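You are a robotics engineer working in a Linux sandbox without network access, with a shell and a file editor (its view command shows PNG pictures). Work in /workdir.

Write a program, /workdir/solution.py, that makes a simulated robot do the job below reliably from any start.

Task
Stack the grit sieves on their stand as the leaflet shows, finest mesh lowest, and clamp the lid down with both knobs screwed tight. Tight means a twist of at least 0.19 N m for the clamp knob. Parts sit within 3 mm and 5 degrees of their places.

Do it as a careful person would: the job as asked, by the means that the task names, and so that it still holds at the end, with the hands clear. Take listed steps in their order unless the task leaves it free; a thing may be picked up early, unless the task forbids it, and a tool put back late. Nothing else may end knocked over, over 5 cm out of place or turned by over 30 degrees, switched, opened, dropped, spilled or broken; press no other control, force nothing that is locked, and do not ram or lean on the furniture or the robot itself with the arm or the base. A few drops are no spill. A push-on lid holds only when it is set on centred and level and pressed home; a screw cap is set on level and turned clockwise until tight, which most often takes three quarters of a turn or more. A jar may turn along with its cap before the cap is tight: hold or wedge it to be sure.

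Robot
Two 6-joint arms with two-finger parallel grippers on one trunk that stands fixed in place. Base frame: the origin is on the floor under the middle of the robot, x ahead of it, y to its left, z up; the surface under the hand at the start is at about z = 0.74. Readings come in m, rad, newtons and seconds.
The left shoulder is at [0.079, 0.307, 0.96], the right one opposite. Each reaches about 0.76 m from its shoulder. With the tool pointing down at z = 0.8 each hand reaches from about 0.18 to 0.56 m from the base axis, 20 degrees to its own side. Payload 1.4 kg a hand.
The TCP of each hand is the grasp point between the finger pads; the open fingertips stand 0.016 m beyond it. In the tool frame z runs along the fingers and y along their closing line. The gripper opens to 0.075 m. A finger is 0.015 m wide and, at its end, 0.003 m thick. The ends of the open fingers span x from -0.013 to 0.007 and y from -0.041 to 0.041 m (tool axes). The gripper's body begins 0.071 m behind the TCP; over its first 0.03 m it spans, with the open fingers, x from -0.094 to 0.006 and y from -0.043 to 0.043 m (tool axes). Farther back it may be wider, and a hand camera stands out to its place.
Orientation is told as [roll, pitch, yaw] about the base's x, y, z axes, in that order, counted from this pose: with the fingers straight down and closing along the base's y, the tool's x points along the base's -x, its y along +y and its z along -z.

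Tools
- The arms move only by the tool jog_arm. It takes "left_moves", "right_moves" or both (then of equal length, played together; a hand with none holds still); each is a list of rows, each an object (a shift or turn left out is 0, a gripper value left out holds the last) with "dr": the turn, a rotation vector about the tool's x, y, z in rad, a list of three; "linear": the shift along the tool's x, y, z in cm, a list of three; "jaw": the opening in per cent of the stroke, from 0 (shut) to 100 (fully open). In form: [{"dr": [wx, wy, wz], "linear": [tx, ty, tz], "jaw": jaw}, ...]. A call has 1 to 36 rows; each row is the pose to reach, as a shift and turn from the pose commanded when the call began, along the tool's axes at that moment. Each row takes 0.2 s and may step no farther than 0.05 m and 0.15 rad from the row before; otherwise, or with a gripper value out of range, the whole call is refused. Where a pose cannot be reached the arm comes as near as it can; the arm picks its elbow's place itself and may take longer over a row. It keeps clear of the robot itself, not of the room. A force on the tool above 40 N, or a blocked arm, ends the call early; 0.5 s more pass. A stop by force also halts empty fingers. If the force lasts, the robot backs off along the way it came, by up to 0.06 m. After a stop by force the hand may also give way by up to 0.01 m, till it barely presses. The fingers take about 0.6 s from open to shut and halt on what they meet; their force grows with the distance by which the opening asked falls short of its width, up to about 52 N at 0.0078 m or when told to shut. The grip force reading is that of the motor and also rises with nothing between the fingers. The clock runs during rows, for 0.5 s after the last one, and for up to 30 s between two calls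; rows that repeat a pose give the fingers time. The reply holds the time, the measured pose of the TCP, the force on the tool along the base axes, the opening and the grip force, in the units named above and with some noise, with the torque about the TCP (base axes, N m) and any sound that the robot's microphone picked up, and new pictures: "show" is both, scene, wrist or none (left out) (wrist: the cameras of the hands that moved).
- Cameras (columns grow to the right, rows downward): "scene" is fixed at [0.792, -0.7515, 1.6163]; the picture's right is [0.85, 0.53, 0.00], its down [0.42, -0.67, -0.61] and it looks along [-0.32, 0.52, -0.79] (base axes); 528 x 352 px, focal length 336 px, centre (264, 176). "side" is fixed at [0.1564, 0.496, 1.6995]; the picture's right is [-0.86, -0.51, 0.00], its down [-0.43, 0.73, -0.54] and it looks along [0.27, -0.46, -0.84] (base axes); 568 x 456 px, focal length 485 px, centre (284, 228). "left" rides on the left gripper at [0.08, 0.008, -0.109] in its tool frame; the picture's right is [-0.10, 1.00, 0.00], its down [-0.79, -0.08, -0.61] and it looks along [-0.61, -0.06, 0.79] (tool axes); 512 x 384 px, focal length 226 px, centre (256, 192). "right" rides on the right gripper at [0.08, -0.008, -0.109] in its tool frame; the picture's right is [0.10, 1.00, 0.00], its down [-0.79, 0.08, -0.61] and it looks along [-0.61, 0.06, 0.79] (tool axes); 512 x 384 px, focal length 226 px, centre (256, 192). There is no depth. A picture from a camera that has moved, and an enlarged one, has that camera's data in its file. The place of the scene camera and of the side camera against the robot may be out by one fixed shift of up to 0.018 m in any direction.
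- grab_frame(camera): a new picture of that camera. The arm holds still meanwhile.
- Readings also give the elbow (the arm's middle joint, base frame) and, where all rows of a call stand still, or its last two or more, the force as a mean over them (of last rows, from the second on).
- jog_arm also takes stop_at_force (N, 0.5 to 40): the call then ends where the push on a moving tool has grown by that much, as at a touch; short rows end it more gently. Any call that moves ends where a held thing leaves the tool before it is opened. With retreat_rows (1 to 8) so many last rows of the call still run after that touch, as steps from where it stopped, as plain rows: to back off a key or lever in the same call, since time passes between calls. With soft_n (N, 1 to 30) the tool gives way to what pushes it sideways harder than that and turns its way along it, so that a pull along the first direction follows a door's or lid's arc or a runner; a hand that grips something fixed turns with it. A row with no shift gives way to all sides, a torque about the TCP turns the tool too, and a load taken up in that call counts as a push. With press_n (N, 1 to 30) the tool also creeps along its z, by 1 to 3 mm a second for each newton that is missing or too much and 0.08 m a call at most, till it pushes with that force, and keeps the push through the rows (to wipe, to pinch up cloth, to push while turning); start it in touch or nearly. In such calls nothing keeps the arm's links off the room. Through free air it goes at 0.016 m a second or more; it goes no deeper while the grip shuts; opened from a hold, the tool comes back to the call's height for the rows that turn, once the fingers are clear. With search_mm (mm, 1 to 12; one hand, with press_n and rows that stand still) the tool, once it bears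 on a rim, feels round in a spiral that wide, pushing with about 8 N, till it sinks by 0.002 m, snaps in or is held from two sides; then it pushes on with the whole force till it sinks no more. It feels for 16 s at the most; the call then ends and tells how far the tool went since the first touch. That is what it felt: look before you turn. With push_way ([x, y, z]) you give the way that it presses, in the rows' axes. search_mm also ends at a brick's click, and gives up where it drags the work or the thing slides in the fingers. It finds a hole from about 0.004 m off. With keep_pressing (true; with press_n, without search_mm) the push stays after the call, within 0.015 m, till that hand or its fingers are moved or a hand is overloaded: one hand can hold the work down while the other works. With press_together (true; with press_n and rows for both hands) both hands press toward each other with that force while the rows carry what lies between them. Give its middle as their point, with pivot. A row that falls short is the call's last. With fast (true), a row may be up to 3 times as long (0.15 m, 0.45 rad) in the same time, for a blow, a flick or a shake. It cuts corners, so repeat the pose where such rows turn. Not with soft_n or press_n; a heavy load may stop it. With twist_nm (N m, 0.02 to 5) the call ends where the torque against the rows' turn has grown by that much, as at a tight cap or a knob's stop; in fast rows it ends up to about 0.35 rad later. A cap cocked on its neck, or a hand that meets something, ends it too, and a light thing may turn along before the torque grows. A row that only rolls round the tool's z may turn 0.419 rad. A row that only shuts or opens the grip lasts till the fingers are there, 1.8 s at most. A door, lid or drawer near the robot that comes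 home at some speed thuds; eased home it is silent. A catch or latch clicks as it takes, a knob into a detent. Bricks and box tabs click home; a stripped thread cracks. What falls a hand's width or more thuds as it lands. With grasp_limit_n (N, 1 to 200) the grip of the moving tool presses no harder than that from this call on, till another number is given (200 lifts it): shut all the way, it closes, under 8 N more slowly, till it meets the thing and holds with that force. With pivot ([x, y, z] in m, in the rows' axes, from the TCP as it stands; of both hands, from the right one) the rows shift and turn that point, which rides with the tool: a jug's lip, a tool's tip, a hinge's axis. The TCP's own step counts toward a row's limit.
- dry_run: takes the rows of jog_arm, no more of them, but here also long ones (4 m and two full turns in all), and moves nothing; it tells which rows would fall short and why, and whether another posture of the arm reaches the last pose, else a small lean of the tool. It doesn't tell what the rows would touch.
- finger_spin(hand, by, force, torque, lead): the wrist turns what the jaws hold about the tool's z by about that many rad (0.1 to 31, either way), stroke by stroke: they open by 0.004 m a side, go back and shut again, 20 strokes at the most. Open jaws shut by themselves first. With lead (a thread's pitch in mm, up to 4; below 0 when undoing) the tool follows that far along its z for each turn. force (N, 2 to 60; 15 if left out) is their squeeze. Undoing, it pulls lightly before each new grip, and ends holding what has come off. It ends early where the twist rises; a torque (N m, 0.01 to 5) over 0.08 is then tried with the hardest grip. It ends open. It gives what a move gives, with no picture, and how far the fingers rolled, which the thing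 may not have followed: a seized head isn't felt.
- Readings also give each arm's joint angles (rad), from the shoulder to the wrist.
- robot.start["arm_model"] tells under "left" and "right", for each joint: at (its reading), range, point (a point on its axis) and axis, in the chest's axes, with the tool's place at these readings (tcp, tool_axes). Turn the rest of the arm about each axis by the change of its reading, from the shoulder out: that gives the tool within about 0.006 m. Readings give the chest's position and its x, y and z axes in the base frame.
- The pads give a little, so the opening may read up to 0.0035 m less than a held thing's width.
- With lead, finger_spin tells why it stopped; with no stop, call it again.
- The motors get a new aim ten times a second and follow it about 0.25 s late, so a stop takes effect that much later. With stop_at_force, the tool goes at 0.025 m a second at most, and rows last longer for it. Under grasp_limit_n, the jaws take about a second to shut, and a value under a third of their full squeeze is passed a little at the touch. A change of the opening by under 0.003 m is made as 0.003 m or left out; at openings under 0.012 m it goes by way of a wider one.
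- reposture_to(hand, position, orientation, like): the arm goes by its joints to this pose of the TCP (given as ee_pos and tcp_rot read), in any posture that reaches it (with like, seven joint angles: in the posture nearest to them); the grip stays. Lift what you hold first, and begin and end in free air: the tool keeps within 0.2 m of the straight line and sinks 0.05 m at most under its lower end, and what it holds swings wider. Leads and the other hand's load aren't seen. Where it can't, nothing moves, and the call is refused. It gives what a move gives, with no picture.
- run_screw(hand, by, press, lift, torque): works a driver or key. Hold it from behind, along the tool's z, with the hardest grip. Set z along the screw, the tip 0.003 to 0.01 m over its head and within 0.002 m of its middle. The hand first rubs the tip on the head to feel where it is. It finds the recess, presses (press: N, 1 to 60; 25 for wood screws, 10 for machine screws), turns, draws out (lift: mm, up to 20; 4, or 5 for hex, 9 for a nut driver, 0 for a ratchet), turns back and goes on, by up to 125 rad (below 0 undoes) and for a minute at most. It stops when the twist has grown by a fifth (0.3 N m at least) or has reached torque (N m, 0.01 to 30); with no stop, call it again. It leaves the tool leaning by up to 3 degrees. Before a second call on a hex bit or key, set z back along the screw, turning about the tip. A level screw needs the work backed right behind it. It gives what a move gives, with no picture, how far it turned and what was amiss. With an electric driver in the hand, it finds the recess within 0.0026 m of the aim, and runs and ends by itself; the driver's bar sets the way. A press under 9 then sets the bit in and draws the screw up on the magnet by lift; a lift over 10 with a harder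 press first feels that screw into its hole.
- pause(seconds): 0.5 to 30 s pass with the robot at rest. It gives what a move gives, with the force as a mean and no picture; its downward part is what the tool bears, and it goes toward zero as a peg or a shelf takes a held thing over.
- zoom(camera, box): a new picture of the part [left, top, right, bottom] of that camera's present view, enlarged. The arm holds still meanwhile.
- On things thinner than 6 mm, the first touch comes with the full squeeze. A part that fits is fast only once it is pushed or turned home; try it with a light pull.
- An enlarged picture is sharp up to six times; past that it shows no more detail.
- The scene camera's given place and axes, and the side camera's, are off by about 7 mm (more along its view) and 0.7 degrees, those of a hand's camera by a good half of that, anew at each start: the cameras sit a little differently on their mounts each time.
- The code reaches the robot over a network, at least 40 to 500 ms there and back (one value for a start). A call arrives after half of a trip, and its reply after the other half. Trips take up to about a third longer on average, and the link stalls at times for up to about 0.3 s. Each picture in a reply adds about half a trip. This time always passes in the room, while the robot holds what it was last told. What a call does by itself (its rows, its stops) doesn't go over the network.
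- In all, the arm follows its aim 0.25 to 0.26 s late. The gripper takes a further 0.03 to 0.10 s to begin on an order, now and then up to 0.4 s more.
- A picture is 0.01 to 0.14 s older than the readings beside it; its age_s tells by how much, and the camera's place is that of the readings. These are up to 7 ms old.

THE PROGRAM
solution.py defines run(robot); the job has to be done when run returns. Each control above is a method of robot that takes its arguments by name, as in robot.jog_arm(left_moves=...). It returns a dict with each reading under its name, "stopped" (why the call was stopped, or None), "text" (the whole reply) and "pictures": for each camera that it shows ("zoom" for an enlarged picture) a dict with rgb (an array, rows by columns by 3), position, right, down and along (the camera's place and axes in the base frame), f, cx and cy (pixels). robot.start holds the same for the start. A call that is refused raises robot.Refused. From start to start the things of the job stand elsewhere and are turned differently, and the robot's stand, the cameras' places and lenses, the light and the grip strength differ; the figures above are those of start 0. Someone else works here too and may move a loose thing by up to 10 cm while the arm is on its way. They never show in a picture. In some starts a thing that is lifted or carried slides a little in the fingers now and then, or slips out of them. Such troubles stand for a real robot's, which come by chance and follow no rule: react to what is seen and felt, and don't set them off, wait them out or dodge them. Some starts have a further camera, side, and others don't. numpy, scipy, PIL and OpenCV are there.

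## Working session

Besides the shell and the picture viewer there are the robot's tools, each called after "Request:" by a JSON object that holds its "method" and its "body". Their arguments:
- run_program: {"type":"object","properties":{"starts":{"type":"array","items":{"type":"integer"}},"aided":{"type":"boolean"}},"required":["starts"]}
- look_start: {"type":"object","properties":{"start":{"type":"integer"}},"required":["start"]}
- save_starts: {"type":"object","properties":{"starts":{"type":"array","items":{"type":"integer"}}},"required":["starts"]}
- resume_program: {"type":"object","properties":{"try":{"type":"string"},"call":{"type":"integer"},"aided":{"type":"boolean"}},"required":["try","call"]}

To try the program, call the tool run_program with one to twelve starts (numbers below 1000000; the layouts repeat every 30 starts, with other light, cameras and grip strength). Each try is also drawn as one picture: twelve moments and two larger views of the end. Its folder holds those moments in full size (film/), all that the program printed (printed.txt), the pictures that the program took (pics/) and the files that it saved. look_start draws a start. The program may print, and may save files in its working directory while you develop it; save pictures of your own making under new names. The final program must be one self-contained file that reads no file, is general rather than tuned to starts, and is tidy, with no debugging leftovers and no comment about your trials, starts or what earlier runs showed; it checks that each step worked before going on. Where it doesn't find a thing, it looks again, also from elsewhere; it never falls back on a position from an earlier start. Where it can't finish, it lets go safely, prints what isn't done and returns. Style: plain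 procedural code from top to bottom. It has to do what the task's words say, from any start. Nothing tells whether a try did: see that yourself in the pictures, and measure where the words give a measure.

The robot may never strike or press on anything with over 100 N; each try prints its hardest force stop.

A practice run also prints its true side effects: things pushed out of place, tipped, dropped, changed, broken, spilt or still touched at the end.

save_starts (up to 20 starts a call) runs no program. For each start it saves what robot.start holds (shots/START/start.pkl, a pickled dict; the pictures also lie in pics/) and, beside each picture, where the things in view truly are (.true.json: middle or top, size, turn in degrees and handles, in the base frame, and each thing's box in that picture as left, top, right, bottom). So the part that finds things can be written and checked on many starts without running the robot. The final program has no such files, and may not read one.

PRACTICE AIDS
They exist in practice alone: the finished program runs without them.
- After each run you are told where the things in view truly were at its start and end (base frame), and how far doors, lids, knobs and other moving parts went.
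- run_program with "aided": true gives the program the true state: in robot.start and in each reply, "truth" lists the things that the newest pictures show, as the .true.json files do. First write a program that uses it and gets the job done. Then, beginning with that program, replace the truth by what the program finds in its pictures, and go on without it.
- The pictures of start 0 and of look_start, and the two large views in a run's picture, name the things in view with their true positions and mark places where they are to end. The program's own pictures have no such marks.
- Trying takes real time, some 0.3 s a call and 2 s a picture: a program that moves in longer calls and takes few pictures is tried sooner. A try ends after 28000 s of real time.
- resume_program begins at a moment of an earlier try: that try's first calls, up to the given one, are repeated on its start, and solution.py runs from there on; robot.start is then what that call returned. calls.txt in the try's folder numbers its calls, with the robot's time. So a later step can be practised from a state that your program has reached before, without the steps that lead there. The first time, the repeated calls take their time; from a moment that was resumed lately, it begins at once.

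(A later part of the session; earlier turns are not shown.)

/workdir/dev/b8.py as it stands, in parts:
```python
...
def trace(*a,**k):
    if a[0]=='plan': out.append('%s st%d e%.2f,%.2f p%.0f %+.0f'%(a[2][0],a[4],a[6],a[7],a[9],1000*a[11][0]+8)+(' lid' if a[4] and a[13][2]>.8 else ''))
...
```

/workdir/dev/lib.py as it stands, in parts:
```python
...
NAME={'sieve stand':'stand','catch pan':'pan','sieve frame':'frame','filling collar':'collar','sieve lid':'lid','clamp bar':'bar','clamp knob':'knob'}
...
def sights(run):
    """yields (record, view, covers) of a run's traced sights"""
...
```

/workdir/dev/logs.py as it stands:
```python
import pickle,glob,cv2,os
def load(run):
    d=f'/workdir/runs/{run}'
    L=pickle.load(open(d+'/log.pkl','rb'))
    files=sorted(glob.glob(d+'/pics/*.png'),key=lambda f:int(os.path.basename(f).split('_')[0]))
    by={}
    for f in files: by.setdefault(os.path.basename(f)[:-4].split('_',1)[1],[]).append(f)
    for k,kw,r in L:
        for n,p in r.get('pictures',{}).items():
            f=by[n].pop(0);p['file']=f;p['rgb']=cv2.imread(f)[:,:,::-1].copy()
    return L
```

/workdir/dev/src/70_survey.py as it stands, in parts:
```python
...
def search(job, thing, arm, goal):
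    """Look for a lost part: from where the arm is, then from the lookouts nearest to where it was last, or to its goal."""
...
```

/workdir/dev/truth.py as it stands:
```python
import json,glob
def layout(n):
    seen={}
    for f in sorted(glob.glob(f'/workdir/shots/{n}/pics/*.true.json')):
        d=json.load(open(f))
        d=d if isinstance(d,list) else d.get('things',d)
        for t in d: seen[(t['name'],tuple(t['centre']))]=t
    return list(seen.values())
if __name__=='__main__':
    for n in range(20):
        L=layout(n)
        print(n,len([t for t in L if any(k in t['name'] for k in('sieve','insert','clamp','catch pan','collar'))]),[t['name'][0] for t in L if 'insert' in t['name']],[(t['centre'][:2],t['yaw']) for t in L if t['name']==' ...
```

```bash
cd /workdir/dev; cat src/90_tighten.py src/95_run.py; cat src/10_kin.py
```

```text
# ---------------------------------------------------------------- tightening the knobs

KNOB_SEAT, THREAD, LEAD = 0.233, 0.0075, 0.00125
# The twist aimed at lies well over the 0.19 N m that count as tight, and under what turns the stand on the table.
TIGHT = 0.32


def best_swing(job, knob):
    """The arm, its hold on the knob, and the two headings between which it turns the knob with the most ease."""
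    T, holds, swings = upright(*knob.T[:2, 3], TABLE + KNOB_SEAT), holds_for('knob'), []
    for arm in job.arms:
        for hold, ease in zip(holds, rate(job, arm, knob, T, holds)[0]):
            for count in range(4, 13):
                worst = np.min([np.roll(ease, -k) for k in range(count + 1)], 0)
                swings.append(Record(arm=arm, hold=hold, low=HEADINGS[worst.argmax()], high=HEADINGS[worst.argmax()] + HEADINGS[count],
                                     merit=min(worst.max(), 0.35) + 0.04 * count - 0.7 * np.arccos(-hold[2, 2])))
    return max(swings, key=lambda swing: swing.merit)


def tool_on(swing, place, heading):
    return upright(*place, heading) @ swing.hold


def heading_in(swing):
    middle = (swing.low + swing.high) / 2
    return middle + yaw_of(upright(0, 0, 0, -middle) @ tool_pose(swing.arm) @ inv(swing.hold))


def swing_to(job, swing, place, end, step, **options):
    """Take the hand round the knob's axis to the heading `end`; returns why it was stopped, if it was."""
    start = heading_in(swing)
    headings = np.r_[np.linspace(start, end, int(abs(end - start) / step) + 2)[1:], end, end]
    return follow(job, swing.arm, tool_on(swing, place, headings), **options)


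def twist_of(swing):
    """The torque against a clockwise turn, about the knob's axis."""
    return (swing.arm.torque + np.cross(tool_pose(swing.arm)[:3, :3] @ -PAD, swing.arm.force))[2]


def wind(job, swing, place):
    """Turn the knob clockwise stroke by stroke, in small steps once it bears; returns whether the twist says it is tight."""
    arm, grip = swing.arm, GRIPS['knob']
    bears, idle = False, [0.0]
    turns = 0.0  #dev
    for _ in range(int(9 * 2 * np.pi / (swing.high - swing.low))):
        set_jaw(job, arm, 0)
        if abs(arm.width - grip.width) > 0.004:
            return False
        start, twists = heading_in(swing), [0.0]
        if not bears:
            stopped = swing_to(job, swing, place, swing.low, 0.1 if place[2] > TABLE + KNOB_SEAT + 0.002 else 0.06, twist_nm=0.25)
            idle.append(twist_of(swing))
            twists.append(TIGHT if stopped else idle[-1] - np.median(idle))
        for _ in range(int((start - swing.low) / 0.035) * bears):
            tool = tool_pose(arm)
            jog(job, arm, [motor_angles(arm, nudged(tool, np.r_[0, 0, 0, -0.035 * UP], carry(tool, PAD)))] * 3)
            twists.append(twist_of(swing) - max(np.median(idle), 0))
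            trace('twist', twists[-1], 'F', arm.force, 'at', np.degrees(heading_in(swing) - start))  #dev
            if np.mean(twists[-2:]) > TIGHT and min(twists[-2:]) > 0.85 * TIGHT:
                trace('TIGHT', 'turns', turns, 'idle', np.median(idle), twists[-2:], arm.force)  #dev
                print(f'A knob bears a twist of {twists[-1]:.2f} N m.')
                return True
        bears, turn = twists[-1] > 0.15, (start - heading_in(swing)) / (2 * np.pi)
        turns += turn  #dev
        trace('stroke', turns, 'twist', twists[-1], 'F', arm.force, 'off', 1000 * ((tool_pose(arm) @ inv(swing.hold))[:3, 3] - place))  #dev
        place = np.r_[place[:2], max(place[2] - LEAD * turn, TABLE + KNOB_SEAT)]
        jog(job, arm, [arm.q] * 3, grip.opening)
        if swing_to(job, swing, place, swing.high, 0.14):
            return False
    return False


def tighten(job, knob):
    """Screw a knob that rests on its stud down onto the bar; returns whether it is felt to be tight and seen to be down."""
    opening = GRIPS['knob'].opening
    for _ in range(3):
        checkpoint(job)  #dev
        swing = best_swing(job, knob)
        arm, middle = swing.arm, (swing.low + swing.high) / 2
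        trace('plan', 'tighten', arm.hand, 'stops 0 merit', swing.merit, 'pitch', np.degrees(np.arccos(-swing.hold[2, 2])), 'range', np.degrees(swing.high - swing.low))  #dev
        if swing.merit == -np.inf or not travel(job, arm, tool_on(swing, knob.T[:3, 3] + UP * 0.026, middle), opening):
            return False
        for height in (0.018, 0):
            fit = sight(job, look(job, arm, outline_of(knob, knob.T)), knob, knob.T, 0.003, 0.003, 0.02)
            if not fit:
                return False
            move_spot(job, knob, upright(*fit.world[:3, 3]))
            straight(job, arm, tool_on(swing, knob.T[:3, 3] + UP * height, middle), stop_at_force=12)
        tight = not swing_to(job, swing, knob.T[:3, 3], swing.high, 0.14) and wind(job, swing, knob.T[:3, 3])
        set_jaw(job, arm, opening)
        back_off(job, arm, 0.026)
        seat = upright(*knob.T[:2, 3], TABLE + KNOB_SEAT)
        fit = sight(job, look(job, arm, outline_of(knob, seat)), knob, seat, 0.003, 0.003, 0.02)
        if fit:
            move_spot(job, knob, upright(*fit.world[:3, 3]))
            if tight and knob.T[2, 3] < seat[2, 3] + 0.003:
                return True
    return False


# ---------------------------------------------------------------- the job

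# Each step: the part, its place along the stand, and the height of its foot above the table.
STEPS = [('pan', 0, BASE)] + [step for level, colour in enumerate(('red', 'yellow', 'green', 'blue')) for step in (
    ('frame', 0, 0.042 + 0.028 * level), (colour + ' insert', 0, 0.05 + 0.028 * level))] + [
    ('collar', 0, 0.154), ('lid', 0, 0.19), ('bar', 0, SHOULDER)] + [('knob', x, KNOB_SEAT + THREAD) for x in (-POST, POST)]


def assemble(job):
    """Do the steps in order; returns what could not be done, or None."""
    missing = not job.things and survey(job)
    if missing:
        return 'could not find: ' + ', '.join(missing)
    for name, x, z in STEPS[len(job.stack):STOP]:
        thing = min((t for t in job.things if t.name == name and not t.seated),
                    key=lambda t: np.linalg.norm((t.T - job.stand.T)[:2, 3]))
        rings = [t for t in job.stack if 'insert' not in t.name]
        if not bring(job, thing, job.stand if name in ('pan', 'bar', 'knob') else rings[-1], x, z):
            return 'could not seat the ' + name
        job.stack.append(thing)
    loose = [knob for knob in job.stack if knob.name == 'knob' and not tighten(job, knob)]
    return f'{len(loose)} of the knobs could not be tightened' if loose else None


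def run(robot):
    job = Record(robot=robot, arms=[new_arm(robot.start, 'left', -1.0), new_arm(robot.start, 'right', 1.0)],
                 things=[], stack=[], sightings=[], sides=[])
    job = restored(job)  #dev
    try:
        trouble = assemble(job)
    except (robot.Refused, ArithmeticError, ValueError) as error:
        trace(traceback.format_exc())  #dev
        trouble = f'stopped by an error ({error})'
    checkpoint(job)  #dev
    for arm in job.arms:
        let_go(job, arm)
        park(job, arm)
    to_do = ['seat the ' + name for name, _, _ in STEPS[len(job.stack):]] + ['tighten the knobs']
    print(f'Not done, {trouble}. Left to do: {", ".join(to_do)}.' if trouble else 'The sieves are stacked and clamped.')
"""Stack the grit sieves on their stand, finest mesh lowest, and clamp the lid down with the bar and both knobs.

The hand cameras survey the table; fitting the parts' shapes to the pictures gives a map and the arms' own errors.
Each part is looked at again before it is taken, lined up with its seat by sight, lowered, and checked once let go.
The knobs are then turned stroke by stroke until the twist says that they are tight.

Lengths are in m and angles in rad unless told otherwise; a pose is a 4 x 4 matrix.
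"""
from itertools import product
from types import SimpleNamespace as Record

import cv2
import numpy as np
from scipy import ndimage
from scipy.linalg import block_diag
from scipy.spatial.transform import Rotation

TABLE = 0.74
UP = np.array([0.0, 0.0, 1.0])


# ---------------------------------------------------------------- poses

def rot(axis, angle):
    """Rotation matrices about a coordinate axis, for one angle or an array of them."""
    R = np.zeros(np.shape(angle) + (3, 3))
    i, j = (axis + 1) % 3, (axis + 2) % 3
    R[..., axis, axis] = 1
    R[..., i, i] = R[..., j, j] = np.cos(angle)
    R[..., j, i] = np.sin(angle)
    R[..., i, j] = -R[..., j, i]
    return R


def expm(v):
    return Rotation.from_rotvec(v).as_matrix()


def logm(R):
    return Rotation.from_matrix(R).as_rotvec()


def pose(R, p):
    T = np.zeros(np.broadcast_shapes(np.shape(R)[:-2], np.shape(p)[:-1]) + (4, 4))
    T[..., :3, :3], T[..., :3, 3], T[..., 3, 3] = R, p, 1
    return T


def inv(T):
    return np.linalg.inv(T)


def carry(T, points):
    return points @ T[:3, :3].T + T[:3, 3]


def shifted(T, shift):
    return pose(T[..., :3, :3], T[..., :3, 3] + shift)


def nudged(T, step, pivot):
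    """T turned by step[3:] about the pivot and shifted by step[:3]."""
    turn = expm(step[3:])
    return pose(turn @ T[:3, :3], pivot + turn @ (T[:3, 3] - pivot) + step[:3])


def upright(x, y, z=TABLE, yaw=0.0):
    return pose(rot(2, yaw), [x, y, z])


def yaw_of(T):
    return np.arctan2(T[1, 0], T[0, 0])


def tilt_of(T):
    return np.arccos(np.clip(T[2, 2], -1, 1))


# ---------------------------------------------------------------- the arms

DOWN = np.diag([-1.0, 1.0, -1.0])
Q_LOW = np.array([-2.0, -1.535, 0.035, -1.535, 0.035, -2.059])
Q_HIGH = np.array([2.0, 2.059, 3.054, 1.535, 3.106, 2.059])
UPPER, FORE, FORE_BEND, WRIST = 0.264, np.hypot(0.06, 0.245), np.arctan2(0.06, 0.245), 0.074
TCP_OFFSET = np.array([0.044, 0.0, 0.1663])
SAG = np.array([0.0058, 0.0045, 0.007])
PLAY, STROKE = 0.0026, 0.075
# An arm's errors: six joint offsets, shift and turn of its mount, shift and turn of its camera.
USUAL_ERROR = -0.014 * np.eye(18)[10]
ERROR_SD = np.array([0.01] * 3 + [0.03] * 3 + [0.004] * 3 + [0.005, 0.006, 0.002] + [0.0005] * 3 + [0.006] * 3)


def tool_rotation(yaw, pitch):
    """Fingers closing level, leaning by `pitch` from straight down toward the heading `yaw`."""
    return rot(2, yaw) @ rot(1, -np.asarray(pitch)) @ DOWN


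def links(side, q):
    """Frames of the upper arm, forearm, wrist and tool on the arm's mount, for one set of joint angles or many."""
    R1 = rot(2, side * q[..., 0])
    R2 = R1 @ rot(1, q[..., 1])
    R3 = R2 @ rot(1, q[..., 2])
    R4 = R3 @ rot(1, q[..., 3])
    R6 = R4 @ rot(0, side * (q[..., 4] - np.pi / 2)) @ rot(2, side * q[..., 5])
    shoulder = 0.02 * R1[..., 0]
    elbow = shoulder + UPPER * R2[..., 2]
    wrist = elbow + R3 @ [-0.06, 0, 0.245]
    return pose(R2, shoulder), pose(R3, elbow), pose(R4, wrist), pose(R6, wrist + WRIST * R4[..., 2] + R6 @ TCP_OFFSET)


def joints(side, T):
    """Elbow-up joint angles for tool poses on the arm's mount."""
    R = T[..., :3, :3]
    hub = T[..., :3, 3] - R @ TCP_OFFSET
    heading = np.arctan2(hub[..., 1], hub[..., 0])
    M = rot(2, -heading) @ R
    swing = -np.arcsin(np.clip(M[..., 1, 2], -1, 1))
    pitch = np.arctan2(M[..., 0, 2], M[..., 2, 2]) % (2 * np.pi)
    roll = np.arctan2(M[..., 1, 0], M[..., 1, 1])
    r = np.hypot(hub[..., 0], hub[..., 1]) - 0.02 - WRIST * np.sin(pitch)
    z = hub[..., 2] - WRIST * np.cos(pitch)
    bend = np.arccos(np.clip((r * r + z * z - UPPER ** 2 - FORE ** 2) / (2 * UPPER * FORE), -1, 1))
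    lift = np.arctan2(r, z) - np.arctan2(FORE * np.sin(bend), UPPER + FORE * np.cos(bend))
    bend = bend + FORE_BEND
    return np.stack([side * heading, lift, bend, pitch - lift - bend, side * swing + np.pi / 2, side * roll], -1)


def joint_room(q):
    """How far joint angles are from the nearest limit or a stretched elbow; below 0 is out of reach."""
    return np.minimum(np.minimum(q - Q_LOW, Q_HIGH - q).min(-1), (q[..., 2] - FORE_BEND - 0.2) / 2)


def mount(side, error=np.zeros(18)):
    return pose(expm(error[9:12]), error[6:9] + [0.06, -0.3 * side, 0.96])


def give(q, error, play):
    """How far the links stand from what their motors read."""
    offset = np.zeros(q.shape) + error[:6]
    offset[..., 0] += play
    offset[..., 1:4] += SAG * np.sin(np.cumsum(q[..., 1:4], -1))
    return offset


def true_links(arm, q):
    return [mount(arm.side, arm.error) @ T for T in links(arm.side, q + give(q, arm.error, arm.play))]


def tool_pose(arm):
    return true_links(arm, arm.q)[3]


def held_pose(arm):
    return tool_pose(arm) @ inv(arm.hold)


def camera_poses(arm, q, play, error):
    tool = mount(arm.side, error) @ links(arm.side, q + give(q, error, play))[3]
    return tool @ pose(expm(error[15:]), error[12:15]) @ arm.eye


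def motor_angles(arm, T):
    """The joint readings that bring the true tool to the poses T."""
    q = joints(arm.side, inv(mount(arm.side, arm.error)) @ T)
    return q - give(q, arm.error, arm.play)


def read_pose(reply, hand):
    return pose(Rotation.from_euler('xyz', reply[hand + '_tcp_rot']).as_matrix() @ DOWN, reply[hand + '_ee_pos'])


def picture_pose(picture):
    return pose(Rotation.from_matrix(np.array([picture['right'], picture['down'], picture['along']]).T).as_matrix(),
                picture['position'])


def new_arm(start, hand, side):
    """`lens` is the hand camera as it is given, `eye` its measured pose on the tool, `hold` the tool's pose on a held part."""
    tool, picture = read_pose(start, hand), start['pictures'][hand]
    lens = Record(T=inv(tool) @ picture_pose(picture), f=picture['f'], centre=np.array([picture['cx'], picture['cy']]),
                  size=2 * np.array([picture['cx'], picture['cy']]))
    return Record(hand=hand, side=side, q=joints(side, inv(mount(side)) @ tool), error=USUAL_ERROR, play=0.0,
                  lens=lens, eye=lens.T, width=STROKE, parked=False, part=None, hold=None)


def reading_pose(arm, q):
    return mount(arm.side) @ links(arm.side, q)[3]


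def note_angles(arm, q):
    arm.play, arm.q = np.clip(arm.play - (q[0] - arm.q[0]), -PLAY, PLAY), q
```

```bash
cd /workdir/runs; ls 036_start221 037_start221 | head -60; cd ../dev; export OMP_NUM_THREADS=1; python d2.py 034 037; python st.py 037 | cut -c1-260
```

```text
036_start221:
calls.txt
film
film.png
pics
printed.txt
solution.py

037_start221:
calls.txt
film
film.png
job0098.pkl
job0130.pkl
job0154.pkl
job0179.pkl
job0210.pkl
job0233.pkl
job0266.pkl
job0294.pkl
job0317.pkl
job0350.pkl
job0381.pkl
job0409.pkl
job0441.pkl
job0462.pkl
job0480.pkl
job0514.pkl
job0633.pkl
job0761.pkl
log.pkl
pics
printed.txt
sights.pkl
solution.py
trace.txt
v0103_0.jpg
v0105_1.jpg
v0110_2.jpg
v0110_3.jpg
v0112_4.jpg
v0112_5.jpg
v0112_6.jpg
v0117_7.jpg
v0117_8.jpg
v0117_9.jpg
v0121_10.jpg
v0121_11.jpg
v0121_12.jpg
v0125_13.jpg
v0125_14.jpg
v0125_15.jpg
v0127_16.jpg
v0127_17.jpg
v0130_18.jpg
v0134_19.jpg
v0136_20.jpg
v0141_21.jpg
v0141_22.jpg
v0143_23.jpg
before  x [ 0.1  0.   0.1  0.  -0.1 -0.1  nan  0.3  0.3  0.  -0.2] y [0.2 0.3 0.3 0.1 0.2 0.3 nan]
      rms [0.6 0.9 0.7 1.  1.  1.1 nan 1.5 1.4 1.3 1.4]
down    x [ 0.2  0.   0.2 -0.1  0.1 -0.1  0.3  0.3  0.3  0.1 -0.1] y [0.2 0.3 0.3 0.2 0.3 0.7 1.2]
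      rms [0.7 0.9 0.8 1.1 1.3 1.7 2.2 1.4 1.4 1.4 1.8]
spiral  x [ 0.2  0.   0.2  0.1  0.   0.3  0.4  0.3  0.3  0.3 -0.1] y [ 0.2  0.3  0.3 -0.1 -0.1  0.1 -0.3]
      rms [0.7 0.9 0.8 1.  1.1 1.5 1.3 1.4 1.4 1.7 1.6]
let go  x [ 0.3  0.   0.  -0.3 -0.2  0.2 -0.1  0.3  0.3 -0.4 -0.1] y [ 0.2  0.3  0.3 -0.1 -0.2 -0.2 -0. ]
      rms [0.8 0.9 0.8 1.  0.8 1.  1.  1.4 1.3 1.4 1.1]
end     x [ 0.2  0.3  0.1 -0.3  0.1  0.2 -0.1  0.3  0.3 -0.3 -0. ] y [ 0.3  0.4  0.4  0.1 -0.1 -0.1  0.1]
      rms [0.8 1.2 1.1 1.1 1.  1.  1.  1.5 1.5 1.5 1.2]
worst [2.2 1.4 2.  2.  1.4 1.4 2.2 1.4 2.  2.2 1.4 3.2]
== 037_start221 nob bears a twist of 0.37 N m.
A knob bears a twist of 0.46 N m.
The sieves are stacked and clamped.
  98 pan    r30  m m m m d[-0.9 -0.4 1.3]0.3
 130 frame  l30  m m d[-0.2 0.6 2.3]0.1 l[1.0 -0.878 -0]
 154 red in r40  m m m d[0.2 -0 1.4]0.1
 179 frame  l30  m m m d[0.3 0.1 0.1]0.1 l[-0.535 0.966 -0]
 210 yellow r50  m m m d[0.3 0.1 0.8]0.3
 233 frame  l30  m m m m d[0.7 -0.3 1.3]0.4 l[-0.989 -2.1 -0]
 266 green  l15  m m m m d[-0.1 0.5 1.5]0.1
 294 frame  l25  m m d[0.6 -0.4 1.0]0.2 l[-1.0 0.167 0]
 317 blue i r45  m m m m m d[0.2 0.9 1.6]0.2
 350 collar l20  m m m m d[-0.1 1.4 -0]0.1 l[1.5 -1.2 -0]
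 381 lid    r45  m m d[1.8 1.4 -0.3]0.1 l[-3.9 -2.7 -0] l[-0.907 -0.695 -0] l[1.5 0.197 -0] l[0.083 0.542 -0]
 409 bar    l45  m m m d[-0.4 0.9 -1.9]0.2 d[0.3 -0.5 0.7]0.7
 441 knob   r40  m m d[-0 0.3 0.1]0.2
 462 knob   r5 * d[2.0 -0.3 -0.4]0.3
 480 knob   l25  m m m m m d[0.6 -0 -0.6]0.2
 514 tighte l40  TIGHT turns 6.0 idle 0.037 [0.328 0.368] [1.2 -1.9 2.8]
 633 tighte l25  TIGHT turns 6.0 idle 0.0362 [0.355 0.462] [1.6 -1.4 3.6] real time 3550.9 cpu 166.4/workdir/dev/d2.py:28: RuntimeWarning: Mean of empty slice
  a=np.array(a);print('%-7s x'%k,np.nanmean(a,0)[:,0],'y',np.nanmean(a,0)[:7,1]);print('      rms',np.sqrt(np.nanmean((a**2).sum(2),0)))
```

```bash
cd /workdir/dev; cat src/20_shapes.py
```

```text
# ---------------------------------------------------------------- the shapes of things

def turned(*profile, at=0.0):
    """A solid of revolution from its closed (radius, height) profile in mm, outer side going up."""
    return Record(at=np.array([at, 0.0, 0.0]), profile=np.array(profile, float) / 1000)


def polyline(*points):
    return list(zip(np.array(points[:-1]) / 1000, np.array(points[1:]) / 1000))


def circle(radius, z, count=40):
    a = (np.arange(count) + 0.5) * 2 * np.pi / count
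    return np.c_[radius * np.cos(a), radius * np.sin(a), np.full(count, z)]


def new_shape(height, radius, solids=(), lines=(), box=None, skin=None, middle=None):
    """`lines` are straight edges, `box` hides what is behind it, and at `skin` the colour is read."""
    return Record(height=height, radius=radius, solids=solids, lines=lines, box=box, skin=skin, round=not lines,
                  middle=UP * (0.8 * height if middle is None else middle))


def slab(x, y, top, corners=False):
    edges = [line for z in (0, top) for line in polyline((x, y, z), (-x, y, z), (-x, -y, z), (x, -y, z), (x, y, z))]
    edges += [polyline((u, v, 0), (u, v, top))[0] for u in (-x, x) for v in (-y, y) if corners]
    return {'lines': edges, 'box': np.array([[-x, -y, 0], [x, y, top]]) / 1000}


POST, SHOULDER, STUD_TOP, BASE, SPIGOT = 0.078, 0.221, 0.246, 0.016, 0.008
FOOT = (37.5, 0), (38.4, 1.2), (38.4, 8), (42, 8)
PEG = turned((0, 2), (7, 2), (7, 23), (6, 24), (0, 24))
SHAPES = {
    'pan': new_shape(0.034, 0.042, [turned((0, 0), (41, 0), (42, 1), (42, 34), (40.2, 34), (39.2, 33), (39.2, 4), (0, 4))],
                     skin=circle(0.0391, 0.022)),
    'frame': new_shape(0.036, 0.042, [turned(*FOOT, (42, 36), (40.2, 36), (39.2, 35), (39.2, 8), (33, 8), (33, 7.5),
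                                             (35.5, 7.5), (35.5, 0))], skin=circle(0.0391, 0.024)),
    'collar': new_shape(0.044, 0.042, [turned(*FOOT, (42, 44), (40.2, 44), (39.2, 43), (39.2, 8.2), (35.3, 8.2), (35.3, 0))],
                        skin=circle(0.0391, 0.03)),
    'insert': new_shape(0.024, 0.0385, [turned((38.5, 0), (38.5, 12.5), (35, 12.5), (35, 0)), PEG],
                        skin=np.vstack([circle(0.0386, 0.006), circle(0.0349, 0.007), circle(0.0071, 0.015, 16)]), middle=0.014),
    'peg': new_shape(0.024, 0.007, [PEG]),
    'lid': new_shape(0.03, 0.042, [turned((0, 0), *FOOT, (42, 10.5), (41, 11.5), (13, 11.5), (13, 29), (12, 30), (0, 30))],
                     skin=circle(0.007, 0.03), middle=0.015),
    'knob': new_shape(0.015, 0.013, [turned((8, 0), (8, 5), (12.8, 5), (12.8, 15), (4.2, 15), (4.2, 0))],
                      skin=circle(0.0085, 0.015)),
    'bar': new_shape(0.012, 0.095, [turned((r, z), (0, z), at=x) for x in (-POST, POST) for r, z in ((6, 0), (4.8, 12))],
                     **slab(95, 11.85, 12, corners=True), skin=circle(0.006, 0.012) * [10, 1, 1]),
    'stand': new_shape(STUD_TOP, 0.1, [turned((48, 16), (48, 23), (44.6, 23), (42.6, 21), (42.6, 16))]
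                       + [turned((0, 16), (7.5, 16), (7.5, 221), (4, 221), (4, 244), (2.8, 246), (0, 246), at=x)
                          for x in (-POST, POST)], **slab(100, 60, 16), skin=circle(0.054, BASE), middle=0.05),
    'point': new_shape(0.0, 0.0),
    'leaflet': new_shape(0.265, 0.21, middle=0.03,
                         lines=polyline((0, 210, 265), (-96, 210, 0), (-96, -210, 0), (0, -210, 265)))}
OPEN_FINGERS = new_shape(0.016, 0.04, middle=0.0, lines=[
    line for s in (-1, 1) for line in polyline(
        (-28.3, 37.5 * s, -10), (-7.7, 37.5 * s, 16), (4.2, 37.5 * s, 16), (4.8, 40.1 * s, 16), (5.2, 44.7 * s, -11.9),
        (5.1, 55 * s, -36.4))])
```

```bash
cd /workdir/dev; export OMP_NUM_THREADS=1; cat c5.py; python c5.py 037 v | cut -c1-220 | tail -70
```

```text
from lib import *
import re
rows=[]
for d in sorted(glob.glob('/workdir/runs/'+sys.argv[1]+'*')):
    if not os.path.exists(d+'/sights.pkl'): continue
    run=d.split('/')[-1];L,S,truth=raw(run);line=''
    for l in open(d+'/trace.txt'):
        w=l.split()
        if len(w)>1 and w[1]=='lean':
            c=int(w[0]);lean=np.array([float(x) for x in re.search(r'\[(.*)\]',l)[1].split()])[:2]
            s=[s for s in S if s.call==c and s.name=='stand'][-1];h=[x for x in S if x.call<=c and x.name==s.held and x.fit][-1]
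            try:
                ring=truth(c,s.held,h.fit.world[:3,3])[0];st=truth(c,'stand',ring)[0]
                nxt=[x for x in S if x.call>c][0];after=truth(nxt.call,s.held,ring)[0]
            except Exception: continue
            ray=(h.fit.world-s.camera)[:2,3];ray/=np.linalg.norm(ray);R=np.array([ray,[-ray[1],ray[0]]])
            true=1000*(st-ring)[:2];rows.append((*R@(lean-true),*R@true,*R@(1000*(st-after)[:2]),ring[2]))
            line+=' (%+.1f %+.1f)'%tuple(R@(lean-true))
    if len(sys.argv)>2: print(run[4:],line)
r=np.array(rows)
for z in (.782,.81,.838,.866,.894,.93):
    x=r[abs(r[:,6]-z)<.01];print(z,len(x),'err mean',x[:,:2].mean(0).round(1),'sd',x[:,:2].std(0).round(1),'true lean',x[:,2:4].mean(0).round(1),x[:,2:4].std(0).round(1),'after',x[:,4:6].mean(0).round(1),x[:,4:6].std(0).round(1))
start221  (+0.7 -0.6) (-0.2 -0.5) (+0.1 -0.1) (-0.2 +0.0) (+2.1 +1.3) (-0.4 -0.6) (-0.4 -0.6) (-0.9 -0.3) (-0.2 -0.4)
0.782 1 err mean [ 0.7 -0.6] sd [0. 0.] true lean [0.6 0.8] [0. 0.] after [0. 0.] [0. 0.]
0.81 1 err mean [-0.2 -0.5] sd [0. 0.] true lean [-0.9  0.4] [0. 0.] after [ 1.8 -0.8] [0. 0.]
0.838 1 err mean [ 0.1 -0.1] sd [0. 0.] true lean [ 1. -2.] [0. 0.] after [0. 0.] [0. 0.]
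0.866 1 err mean [-0.2  0. ] sd [0. 0.] true lean [-0.3 -1. ] [0. 0.] after [-0.3 -1. ] [0. 0.]
0.894 1 err mean [2.1 1.3] sd [0. 0.] true lean [-0.2 -1.4] [0. 0.] after [-1. -2.] [0. 0.]
0.93 4 err mean [-0.5 -0.5] sd [0.3 0.1] true lean [-0.6  0.5] [2.4 0.7] after [0.7 0.4] [1.  0.6]
```

```bash
cd /workdir/dev; export OMP_NUM_THREADS=1; cat > d3.py <<'EOF'
from lib import *
"""true offsets of the stack at each change"""
Z=(.756,.782,.81,.838,.866,.894,.93);ZI=(.79,.818,.846,.874)
for d in sorted(sum([glob.glob(f'/workdir/runs/{r}*') for r in sys.argv[1:]],[])):
    if not os.path.exists(d+'/log.pkl'): continue
    print(d)
    L=pickle.load(open(d+'/log.pkl','rb'));at=pickle.load(open(d+'/sights.pkl','rb'))[0]
    marks={}
    for l in open(d+'/trace.txt'):
        w=l.split()
        if w[1:2] in(['plan'],['lean'],['down']): marks[int(w[0])-at]=' '.join(w[1:3])[:12]
    now={};st=None;last=None
    for c,(n,kw,r) in enumerate(L):
        for t in r.get('truth') or []:
            if 'stand' in t['name']: st=np.array(t['centre'][:2])
        for t in r.get('truth') or []:
            nm=NAME.get(t['name'],'')
            if (nm in('pan','frame','collar','lid') or 'insert' in nm) and st is not None and np.linalg.norm(st-t['centre'][:2])<.008:
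                for z in (ZI if 'insert' in nm else Z):
                    if abs(t['foot_top_z'][0]-z)<.002: now[z]=1000*(np.array(t['centre'][:2])-st)
        if c in marks or c==len(L)-1:
            print('%4d %-12s'%(c,marks.get(c,'end')),st,' '.join('(%2d %2d)'%tuple(np.round(now[z])) if z in now else '       ' for z in Z),'|',' '.join('(%2d %2d)'%tuple(np.round(now[z])) for z in ZI if z in now))
EOF
python d3.py 037; grep -n -A12 " lean" ../runs/037_start221/trace.txt | grep -E "lean|jog" | cut -c1-170 | tail -48
```

```text
/workdir/runs/037_start221
  98 plan pan     [0.488 0.104]                                                         | 
 127 down [-0.9   [0.488 0.104] (-1  0)                                                 | 
 130 plan frame   [0.488 0.104] (-1  0)                                                 | 
 149 down [-0.2   [0.488 0.104] (-1  0) (-1  0) (-1  0)                                 | 
 150 lean [1.0    [0.488 0.104] (-1  0) (-1  0) (-1  0)                                 | 
 154 plan red     [0.488 0.104] (-1  0) ( 0  0) (-1  0)                                 | 
 176 down [0.2    [0.488 0.104] (-1  0) ( 0  0) (-1  0)                                 | ( 0  0) (-1  0)
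 179 plan frame   [0.488 0.104] (-1  0) ( 0  0) (-1  0)                                 | ( 0  0) (-1  0)
 203 down [0.3    [0.488 0.104] (-1  0) ( 0 -1) ( 0 -1) ( 3  3)                         | ( 0  0) (-1  0)
 204 lean [-0.535 [0.488 0.104] (-1  0) ( 0 -1) ( 0 -1) ( 3  3)                         | ( 0  0) (-1  0)
 210 plan yellow  [0.488 0.104] (-1  0) ( 0  1) ( 0  2) ( 3  3)                         | ( 0  2) (-1  0)
 230 down [0.3    [0.488 0.104] (-1  0) ( 0  1) ( 0  2) ( 3  3)                         | ( 0  2) ( 0  3) (-1  4)
 233 plan frame   [0.488 0.104] (-1  0) ( 0  1) ( 0  2) ( 3  3)                         | ( 0  2) ( 0  3) (-1  4)
 260 down [0.7    [0.488 0.104] (-1  0) ( 0  1) ( 0  2) ( 1  2)                         | ( 0  2) ( 0  3) (-1  4)
 261 lean [-0.989 [0.488 0.104] (-1  0) ( 0  1) ( 0  2) ( 1  2)                         | ( 0  2) ( 0  3) (-1  4)
 266 plan green   [0.488 0.104] (-1  0) ( 0  1) ( 0  1) ( 0  0)                         | ( 0  2) ( 0  2) (-1  4)
 291 down [-0.1   [0.488 0.104] (-1  0) ( 0  1) ( 0  1) ( 0  0)                         | ( 0  2) ( 0  2) ( 0  0) (-1  1)
 294 plan frame   [0.488 0.104] (-1  0) ( 0  1) ( 0  1) ( 0  0)                         | ( 0  2) ( 2  1) ( 0  0) (-1  1)
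 310 down [0.6    [0.488 0.104] (-1  0) ( 0  1) ( 0  1) ( 0  0) ( 1  0)                 | ( 0  2) ( 1  1) ( 0  0) (-1  1)
 311 lean [-1.0   [0.488 0.104] (-1  0) ( 0  1) ( 0  1) ( 0  0) ( 1  0)                 | ( 0  2) ( 2  1) ( 0  0) (-1  1)
 317 plan blue    [0.488 0.104] (-1  0) ( 0  1) ( 0  1) ( 1  0) ( 1  0)                 | ( 0  2) ( 2  1) ( 0  0) (-1  1)
 347 down [0.2    [0.488 0.104] (-1  0) ( 0  1) ( 0  1) ( 1  0) ( 1  0)                 | ( 0  2) ( 2  1) ( 0  0) ( 1  1)
 350 plan collar  [0.488 0.104] (-1  0) ( 0  1) ( 0  1) ( 1  0) ( 1  0)                 | ( 0  2) ( 2  1) ( 0  0) ( 1  1)
 376 down [-0.1   [0.488 0.104] (-1  0) ( 0  1) ( 0  1) ( 1  0) ( 1  1) ( 1  1)         | ( 0  2) ( 2  1) ( 0  0) ( 1  1)
 377 lean [1.5    [0.488 0.104] (-1  0) ( 0  1) ( 0  1) ( 1  0) ( 1  1) ( 1  1)         | ( 0  2) ( 2  1) ( 0  0) ( 1  1)
 381 plan lid     [0.488 0.104] (-1  0) ( 0  1) ( 0  1) ( 1  0) ( 1  1) ( 2  1)         | ( 0  2) ( 2  1) ( 0  0) ( 1  1)
 399 down [1.8    [0.488 0.104] (-1  0) ( 0  1) ( 1  1) ( 1  1) ( 2  1) ( 3  2) ( 4  2) | ( 0  2) ( 2  1) ( 1  1) ( 2  2)
 400 lean [-3.9   [0.488 0.104] (-1  0) ( 0  1) ( 1  1) ( 1  1) ( 2  1) ( 3  2) ( 4  2) | ( 0  2) ( 2  1) ( 1  1) ( 2  2)
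 402 lean [-0.907 [0.488 0.104] (-1  0) ( 0  1) ( 1  1) ( 0  0) ( 0  0) ( 1  0) ( 1  0) | ( 0  2) ( 2  1) ( 0  0) ( 0  1)
 404 lean [1.5    [0.488 0.104] (-1  0) ( 0  1) ( 0  1) ( 0  0) (-1  0) (-1 -1) (-2 -1) | ( 0  2) ( 1  1) (-1  0) (-1  0)
 406 lean [0.083  [0.488 0.104] (-1  0) ( 0  1) ( 0  1) ( 0  0) ( 0  0) ( 1 -1) ( 0 -1) | ( 0  2) ( 1  1) (-1  0) ( 0  1)
 409 plan bar     [0.488 0.104] (-1  0) ( 0  1) ( 0  1) ( 0  0) ( 0  0) ( 1 -1) ( 0 -1) | ( 0  2) ( 1  1) (-1  0) ( 0  1)
 435 down [-0.4   [0.488 0.104] (-1  0) ( 0  1) ( 0  1) ( 0  0) ( 0  0) ( 1 -1) ( 0 -1) | ( 0  2) ( 1  1) (-1  0) ( 0  1)
 437 down [0.3    [0.488 0.104] (-1  0) ( 0  1) ( 0  1) ( 0  0) ( 0  0) ( 1 -1) ( 0 -1) | ( 0  2) ( 1  1) (-1  0) ( 0  1)
 441 plan knob    [0.488 0.104] (-1  0) ( 0  1) ( 0  1) ( 0  0) ( 0  0) ( 1 -1) ( 0 -1) | ( 0  2) ( 1  1) (-1  0) ( 0  1)
 459 down [-0     [0.488 0.104] (-1  0) ( 0  1) ( 0  1) ( 0  0) ( 0  0) ( 1 -1) ( 0 -1) | ( 0  2) ( 1  1) (-1  0) ( 0  1)
 462 plan knob    [0.488 0.104] (-1  0) ( 0  1) ( 0  1) ( 0  0) ( 0  0) ( 1 -1) ( 0 -1) | ( 0  2) ( 1  1) (-1  0) ( 0  1)
 477 down [2.0    [0.488 0.104] (-1  0) ( 0  1) ( 0  1) ( 0  0) ( 0  0) ( 1 -1) ( 0 -1) | ( 0  2) ( 1  1) (-1  0) ( 0  1)
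 480 plan knob    [0.488 0.104] (-1  0) ( 0  1) ( 0  1) ( 0  0) ( 0  0) ( 1 -1) ( 0 -1) | ( 0  2) ( 1  1) (-1  0) ( 0  1)
 511 down [0.6    [0.488 0.104] (-1  0) ( 0  1) ( 0  1) ( 0  0) ( 0  0) ( 1 -1) ( 0 -1) | ( 0  2) ( 1  1) (-1  0) ( 0  1)
 514 plan tighten [0.488 0.104] (-1  0) ( 0  1) ( 0  1) ( 0  0) ( 0  0) ( 1 -1) ( 0 -1) | ( 0  2) ( 1  1) (-1  0) ( 0  1)
 633 plan tighten [0.487 0.103] ( 0  1) ( 1  2) ( 1  2) ( 0  1) ( 1  1) ( 1  0) ( 0  0) | ( 1  3) ( 2  2) ( 0  1) ( 1  2)
 762 end          [0.487 0.103] ( 0  1) ( 1  2) ( 1  2) ( 0  1) ( 1  1) ( 1  0) ( 1  0) | ( 1  3) ( 2  2) ( 0  1) ( 1  2)
200:204 lean [-0.535 0.966 -0]
201-205   jog l 4 None  err [0.5 -1.3 -0.2] F [0.8 -0.8 1.0] M [0.04 0.02 0.02] w 2.9 
202-206   jog l 4 None  err [0.5 -0.9 -0.3] F [-0.6 -0.8 1.5] M [0 0 -0.01] w 2.9 
203-207   jog l 4 None  err [-0.1 1.6 0.1] F [1.3 -0.2 0.5] M [-0.07 -0.05 -0.01] w 2.9 
204-208   jog l 4 0.022  err [0.4 1.0 -0.3] F [0.9 0.6 0.7] M [0.01 0.02 0.02] w 21.8 
205-209   jog l 4 None  err [0 -2.0 -0.9] F [0.9 0 -0.2] M [-0.02 0 -0.02] w 21.8 
208-211   jog l 24 None  err [0.5 0.1 2.4] F [0.3 0.3 -0.3] M [-0.03 -0.01 0.02] w 21.8 
209-212   jog r 28 0.03  err [-2.3 -0.3 1.9] F [-1.1 -1.3 -0.4] M [0 -0.02 0] w 29.5 
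212-215   jog r 7 None  err [1.1 0.6 -2.0] F [-1.0 -0.7 0] M [-0.03 0.02 -0.02] w 29.5 
289:261 lean [-0.989 -2.1 -0]
290-262   jog l 4 None  err [0.6 0.6 -1.2] F [-0.3 0.1 -1.1] M [0.01 0.05 0.01] w 2.2 
291-263   jog l 4 None  err [-0.2 -0.3 -0.1] F [-0.6 0.7 -1.6] M [0.02 0.03 0.05] w 2.2 
292-264   jog l 4 0.022  err [1.1 -0.4 0.7] F [-0.6 0.5 -0.8] M [0.03 0 0] w 22.2 
293-265   jog l 4 None  err [0.5 0.1 -1.1] F [0.6 -0.9 -0.2] M [0 -0.02 0.02] w 22.2 
296-267   jog l 12 0.03  err [-0.5 -1.7 0.8] F [0.4 0 0.3] M [-0.02 0.01 0.04] w 30.2 
299-270   jog l 7 None  err [0.8 0.6 1.3] F [0.2 0.1 -0.1] M [0.01 0.01 -0.01] w 30.2 
301-272   jog l 1 None  err [-0.4 0.7 -1.0] F [-0.4 0.1 -0.4] M [0.01 0.02 0.03] w 30.2 
368:311 lean [-1.0 0.167 0]
369-312   jog l 4 None  err [1.1 -0.8 -0.3] F [0.5 -0.4 4.1] M [0.03 0.08 0.06] w 2.3 
370-313   jog l 4 None  err [0.9 -0.7 -0.3] F [0.9 -0.6 4.0] M [0.08 0.03 0.01] w 2.3 
371-314   jog l 4 None  err [0.7 -0.7 -0.4] F [0.2 -0.7 4.7] M [0.11 0.03 0.01] w 2.3 
372-315   jog l 4 0.022  err [-0.8 0.6 -1.5] F [-1.1 -0.3 -0.7] M [0 0.06 -0.03] w 22.4 
373-316   jog l 4 None  err [-0.9 0.6 -0.9] F [-0.1 -0.7 0.1] M [0.02 0.01 -0.02] w 22.4 
376-318   jog l 26 None  err [2.9 -0.1 0.9] F [-0.4 -0.1 -0.5] M [0 -0.03 0] w 22.4 
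377-319   jog r 13 0.03  err [-1.6 0.2 -1.9] F [0.2 -0.4 0.5] M [0.02 -0.03 -0.02] w 30.3 
380-322   jog r 7 None  err [1.3 0.2 1.1] F [0.5 -0.1 0.7] M [-0.02 0 0.01] w 30.3 
472:377 lean [1.5 -1.2 -0]
473-378   jog l 4 None  err [-0.1 0 1.0] F [-1.0 -0.6 -0.6] M [0.02 -0.01 0.04] w 2.3 
474-379   jog l 4 0.022  err [0.8 -0.3 0.3] F [-1.2 1.0 0.8] M [-0.03 0.01 0] w 22.4 
475-380   jog l 4 None  err [-0.3 -0.1 -0.2] F [-1.8 1.1 -0.5] M [0.02 -0.01 -0.04] w 22.4 
478-382   jog l 23 None  err [1.8 0.1 -1.1] F [0.7 1.4 -0.3] M [0.02 0 -0.01] w 22.4 
479-383   jog r 19 0.04  err [1.2 0 -3.3] F [-1.2 0.2 0.1] M [0.04 -0.02 0.02] w 40.4 
482-386   jog r 7 None  err [-2.2 1.8 3.7] F [0 -0.4 -0.6] M [0 0.02 0.03] w 40.4 
484-388   jog r 1 None  err [-0.4 -0.4 0.2] F [-0.1 0.8 1.4] M [-0.02 0.01 0.01] w 40.4 
507:400 lean [-3.9 -2.7 -0]
508-401   jog r 36 None  err [-1.0 0.3 0.1] F [-0.4 -0.5 0] M [0.04 -0.07 -0.01] w 24.8 
510:402 lean [-0.907 -0.695 -0]
511-403   jog r 36 None  err [-1.1 -0.1 0.2] F [0.1 0.6 -0.3] M [0.03 -0.03 0] w 24.8 
513:404 lean [1.5 0.197 -0]
514-405   jog r 36 None  err [0.1 -0.4 0.2] F [-0.4 -0.4 -0.5] M [0.02 -0.01 -0.02] w 24.8 
516:406 lean [0.083 0.542 -0]
517-407   jog r 4 0.04  err [0.2 0.6 1.7] F [-0.7 0 -0.4] M [0.02 -0.01 0.01] w 39.8 
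518-408   jog r 4 None  err [2.1 0.2 0.2] F [-0.3 -0.3 -0.1] M [0.01 0.01 -0.02] w 39.8 
521-410   jog r 28 None  err [0.2 -0.7 1.4] F [-0.8 0.8 0.4] M [0 0 -0.04] w 39.8 
522-411   jog l 25 0.048  err [-0.7 2.3 1.6] F [-0.5 -0.2 0] M [0.01 0.02 -0.01] w 48.4 
525-414   jog l 8 None  err [0 -1.9 -1.2] F [-0.4 0.4 0.7] M [0.01 0.03 0.03] w 48.4 
527-416   jog l 1 None  err [0.1 -0.1 -0.2] F [0.4 -1.1 -0.9] M [0.03 0.03 0.04] w 48.4 
528-417   jog l 4 None {'stop_at_force': 12} err [0.3 1.0 0.9] F [-0.1 -0.7 1.0] M [0 0 0.01] w 48.4 
```

```bash
cd /workdir/dev; export OMP_NUM_THREADS=1; cat > d4.py <<'EOF'
import glob,re,sys,numpy as np
np.set_printoptions(precision=1,suppress=True,linewidth=200)
seqs=[];lid=[]
for d in sorted(sum([glob.glob(f'/workdir/runs/{r}*') for r in sys.argv[1:]],[])):
    try: L=open(d+'/trace.txt').read().splitlines()
    except: continue
    for i,l in enumerate(L):
        w=l.split()
        if w[1:2]==['plan']: part=w[2];n=0
        if w[1:2]==['lean']:
            lean=np.array([float(x) for x in re.search(r'\[(.*)\]',l)[1].split()])[:2];s=[]
            for m in L[i+1:]:
                if ' jog ' not in m or ' None ' not in m: break
                s.append([float(x) for x in re.search(r'err \[(.*?)\]',m)[1].split()][:2])
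            if part=='lid':
                if s: lid.append((n,*s[0]))
                n+=1
            elif s: seqs.append((lean,np.array(s)))
print(len(seqs))
for k in (1,2,3):
    e=np.array([np.linalg.norm(s[:k][-1]) for _,s in seqs]);print(k,'rms',np.sqrt((e**2).mean()).round(2),'pct',np.percentile(e,[50,75,90,95,99,100]))
for th in (.6,.8,1.0):
    e=[]
    for _,s in seqs:
        n=np.linalg.norm(s,axis=1);ok=np.flatnonzero(n<th);e.append(n[ok[0]] if len(ok) else n[-1])
    e=np.array(e);print('th',th,'rms',np.sqrt((e**2).mean()).round(2),'pct',np.percentile(e,[50,75,90,95,99,100]))
for l,s in seqs:
    if np.linalg.norm(s[-1])>1: print(l,s.tolist())
lid=np.array(lid)
for n in range(4):
    e=lid[lid[:,0]==n][:,1:];print('lid',n,len(e),e.mean(0),e.std(0),np.percentile(np.linalg.norm(e,axis=1),[50,90,100]))
EOF
python d4.py 032 033 034 035 037
```

```text
107
1 rms 1.0 pct [0.8 1.1 1.6 1.8 2.1 2.3]
2 rms 0.65 pct [0.5 0.8 1.  1.1 1.1 1.4]
3 rms 0.56 pct [0.4 0.7 0.9 1.  1.3 1.6]
th 0.6 rms 0.55 pct [0.4 0.6 0.9 1.  1.1 1.6]
th 0.8 rms 0.56 pct [0.5 0.7 0.8 0.9 1.  1.6]
th 1.0 rms 0.66 pct [0.6 0.8 0.9 0.9 1.  1.6]
[-0.5  2.3] [[0.2, -1.4], [0.5, -0.9], [0.5, -0.9]]
[3.8 4.5] [[-0.7, -0.6], [-0.2, -0.3], [-0.3, -1.2]]
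[ 0.9 -0.3] [[-0.3, -0.5], [0.7, 0.1], [1.0, 0.8]]
[-1.2  0.2] [[1.5, 1.1], [-0.6, 0.2], [-0.8, -0.7]]
[-2.3  0.8] [[1.7, -0.8], [0.0, 0.6], [-0.5, 0.9]]
[0.9 0.2] [[-1.4, 1.3], [0.1, -0.6], [0.5, -0.9]]
[-0.5  1. ] [[0.5, -1.3], [0.5, -0.9], [-0.1, 1.6]]
lid 0 25 [ 0.5 -0.2] [0.9 0.8] [1.2 1.9 2.6]
lid 1 21 [0.  0.3] [0.7 0.5] [0.9 1.3 1.5]
lid 2 11 [-0.3 -0.1] [0.4 0.6] [0.7 1.  1.2]
lid 3 5 [0.  0.7] [0.2 0.5] [0.7 1.3 1.4]
```

```bash
cd /workdir/runs; for d in 02[0-9]* 03*; do if [ -f $d/trace.txt ]; then n=$(grep -c INJECT $d/trace.txt); s=$(grep DROPPED $d/trace.txt | cut -c1-60 | tr '\n' ';'); else n=0; s=$(grep slipped $d/printed.txt | tr '\n' ';'); fi; if [ -n "$s" ] && [ $n = 0 ]; then echo "$d $s => $(tail -1 $d/printed.txt | cut -c1-60)"; fi; done; ls -d 02[0-9]* 03* | wc -l
```

```text
020_start16 229 DROPPED frame [0.538 0.293 0.915]; => The sieves are stacked and clamped.
021_start43 186 DROPPED frame [0.583 0.284 0.837]; => The sieves are stacked and clamped.
021_start45 195 DROPPED frame [0.575 0.282 0.83]; => Not done: could not seat the bar
022_start79 403 DROPPED bar [0.239 -0.181 0.825]; => Not done: drop test
023_start106 190 DROPPED frame [0.411 0.251 0.885]; => 
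028_start24 The pan slipped out of the fingers.; => Not done, could not seat the blue insert. Left to do: seat t
033_start141 357 DROPPED lid [0.429 -0.213 0.84]; => The sieves are stacked and clamped.
033_start142 79 DROPPED frame [0.608 -0.092 0.837]; => The sieves are stacked and clamped.
033_start145 216 DROPPED frame [0.291 0.479 0.849];389 DROPPED bar [0.417 0.105 1.0]; => Not done, could not seat the bar. Left to do: seat the bar, 
034_start158 321 DROPPED blue insert [0.481 -0.001 1.0];365 DROPPED collar [0.456 0.336 1.0]; => The sieves are stacked and clamped.
034_start175 216 DROPPED frame [0.289 0.478 0.848]; => The sieves are stacked and clamped.
034_start178 130 DROPPED frame [0.248 0.14 0.847]; => Not done, could not seat the frame. Left to do: seat the fra
036_start212 The frame slipped out of the fingers.; => The sieves are stacked and clamped.
036_start213 The pan slipped out of the fingers.; => The sieves are stacked and clamped.
036_start218 The frame slipped out of the fingers.; => The sieves are stacked and clamped.
112
```

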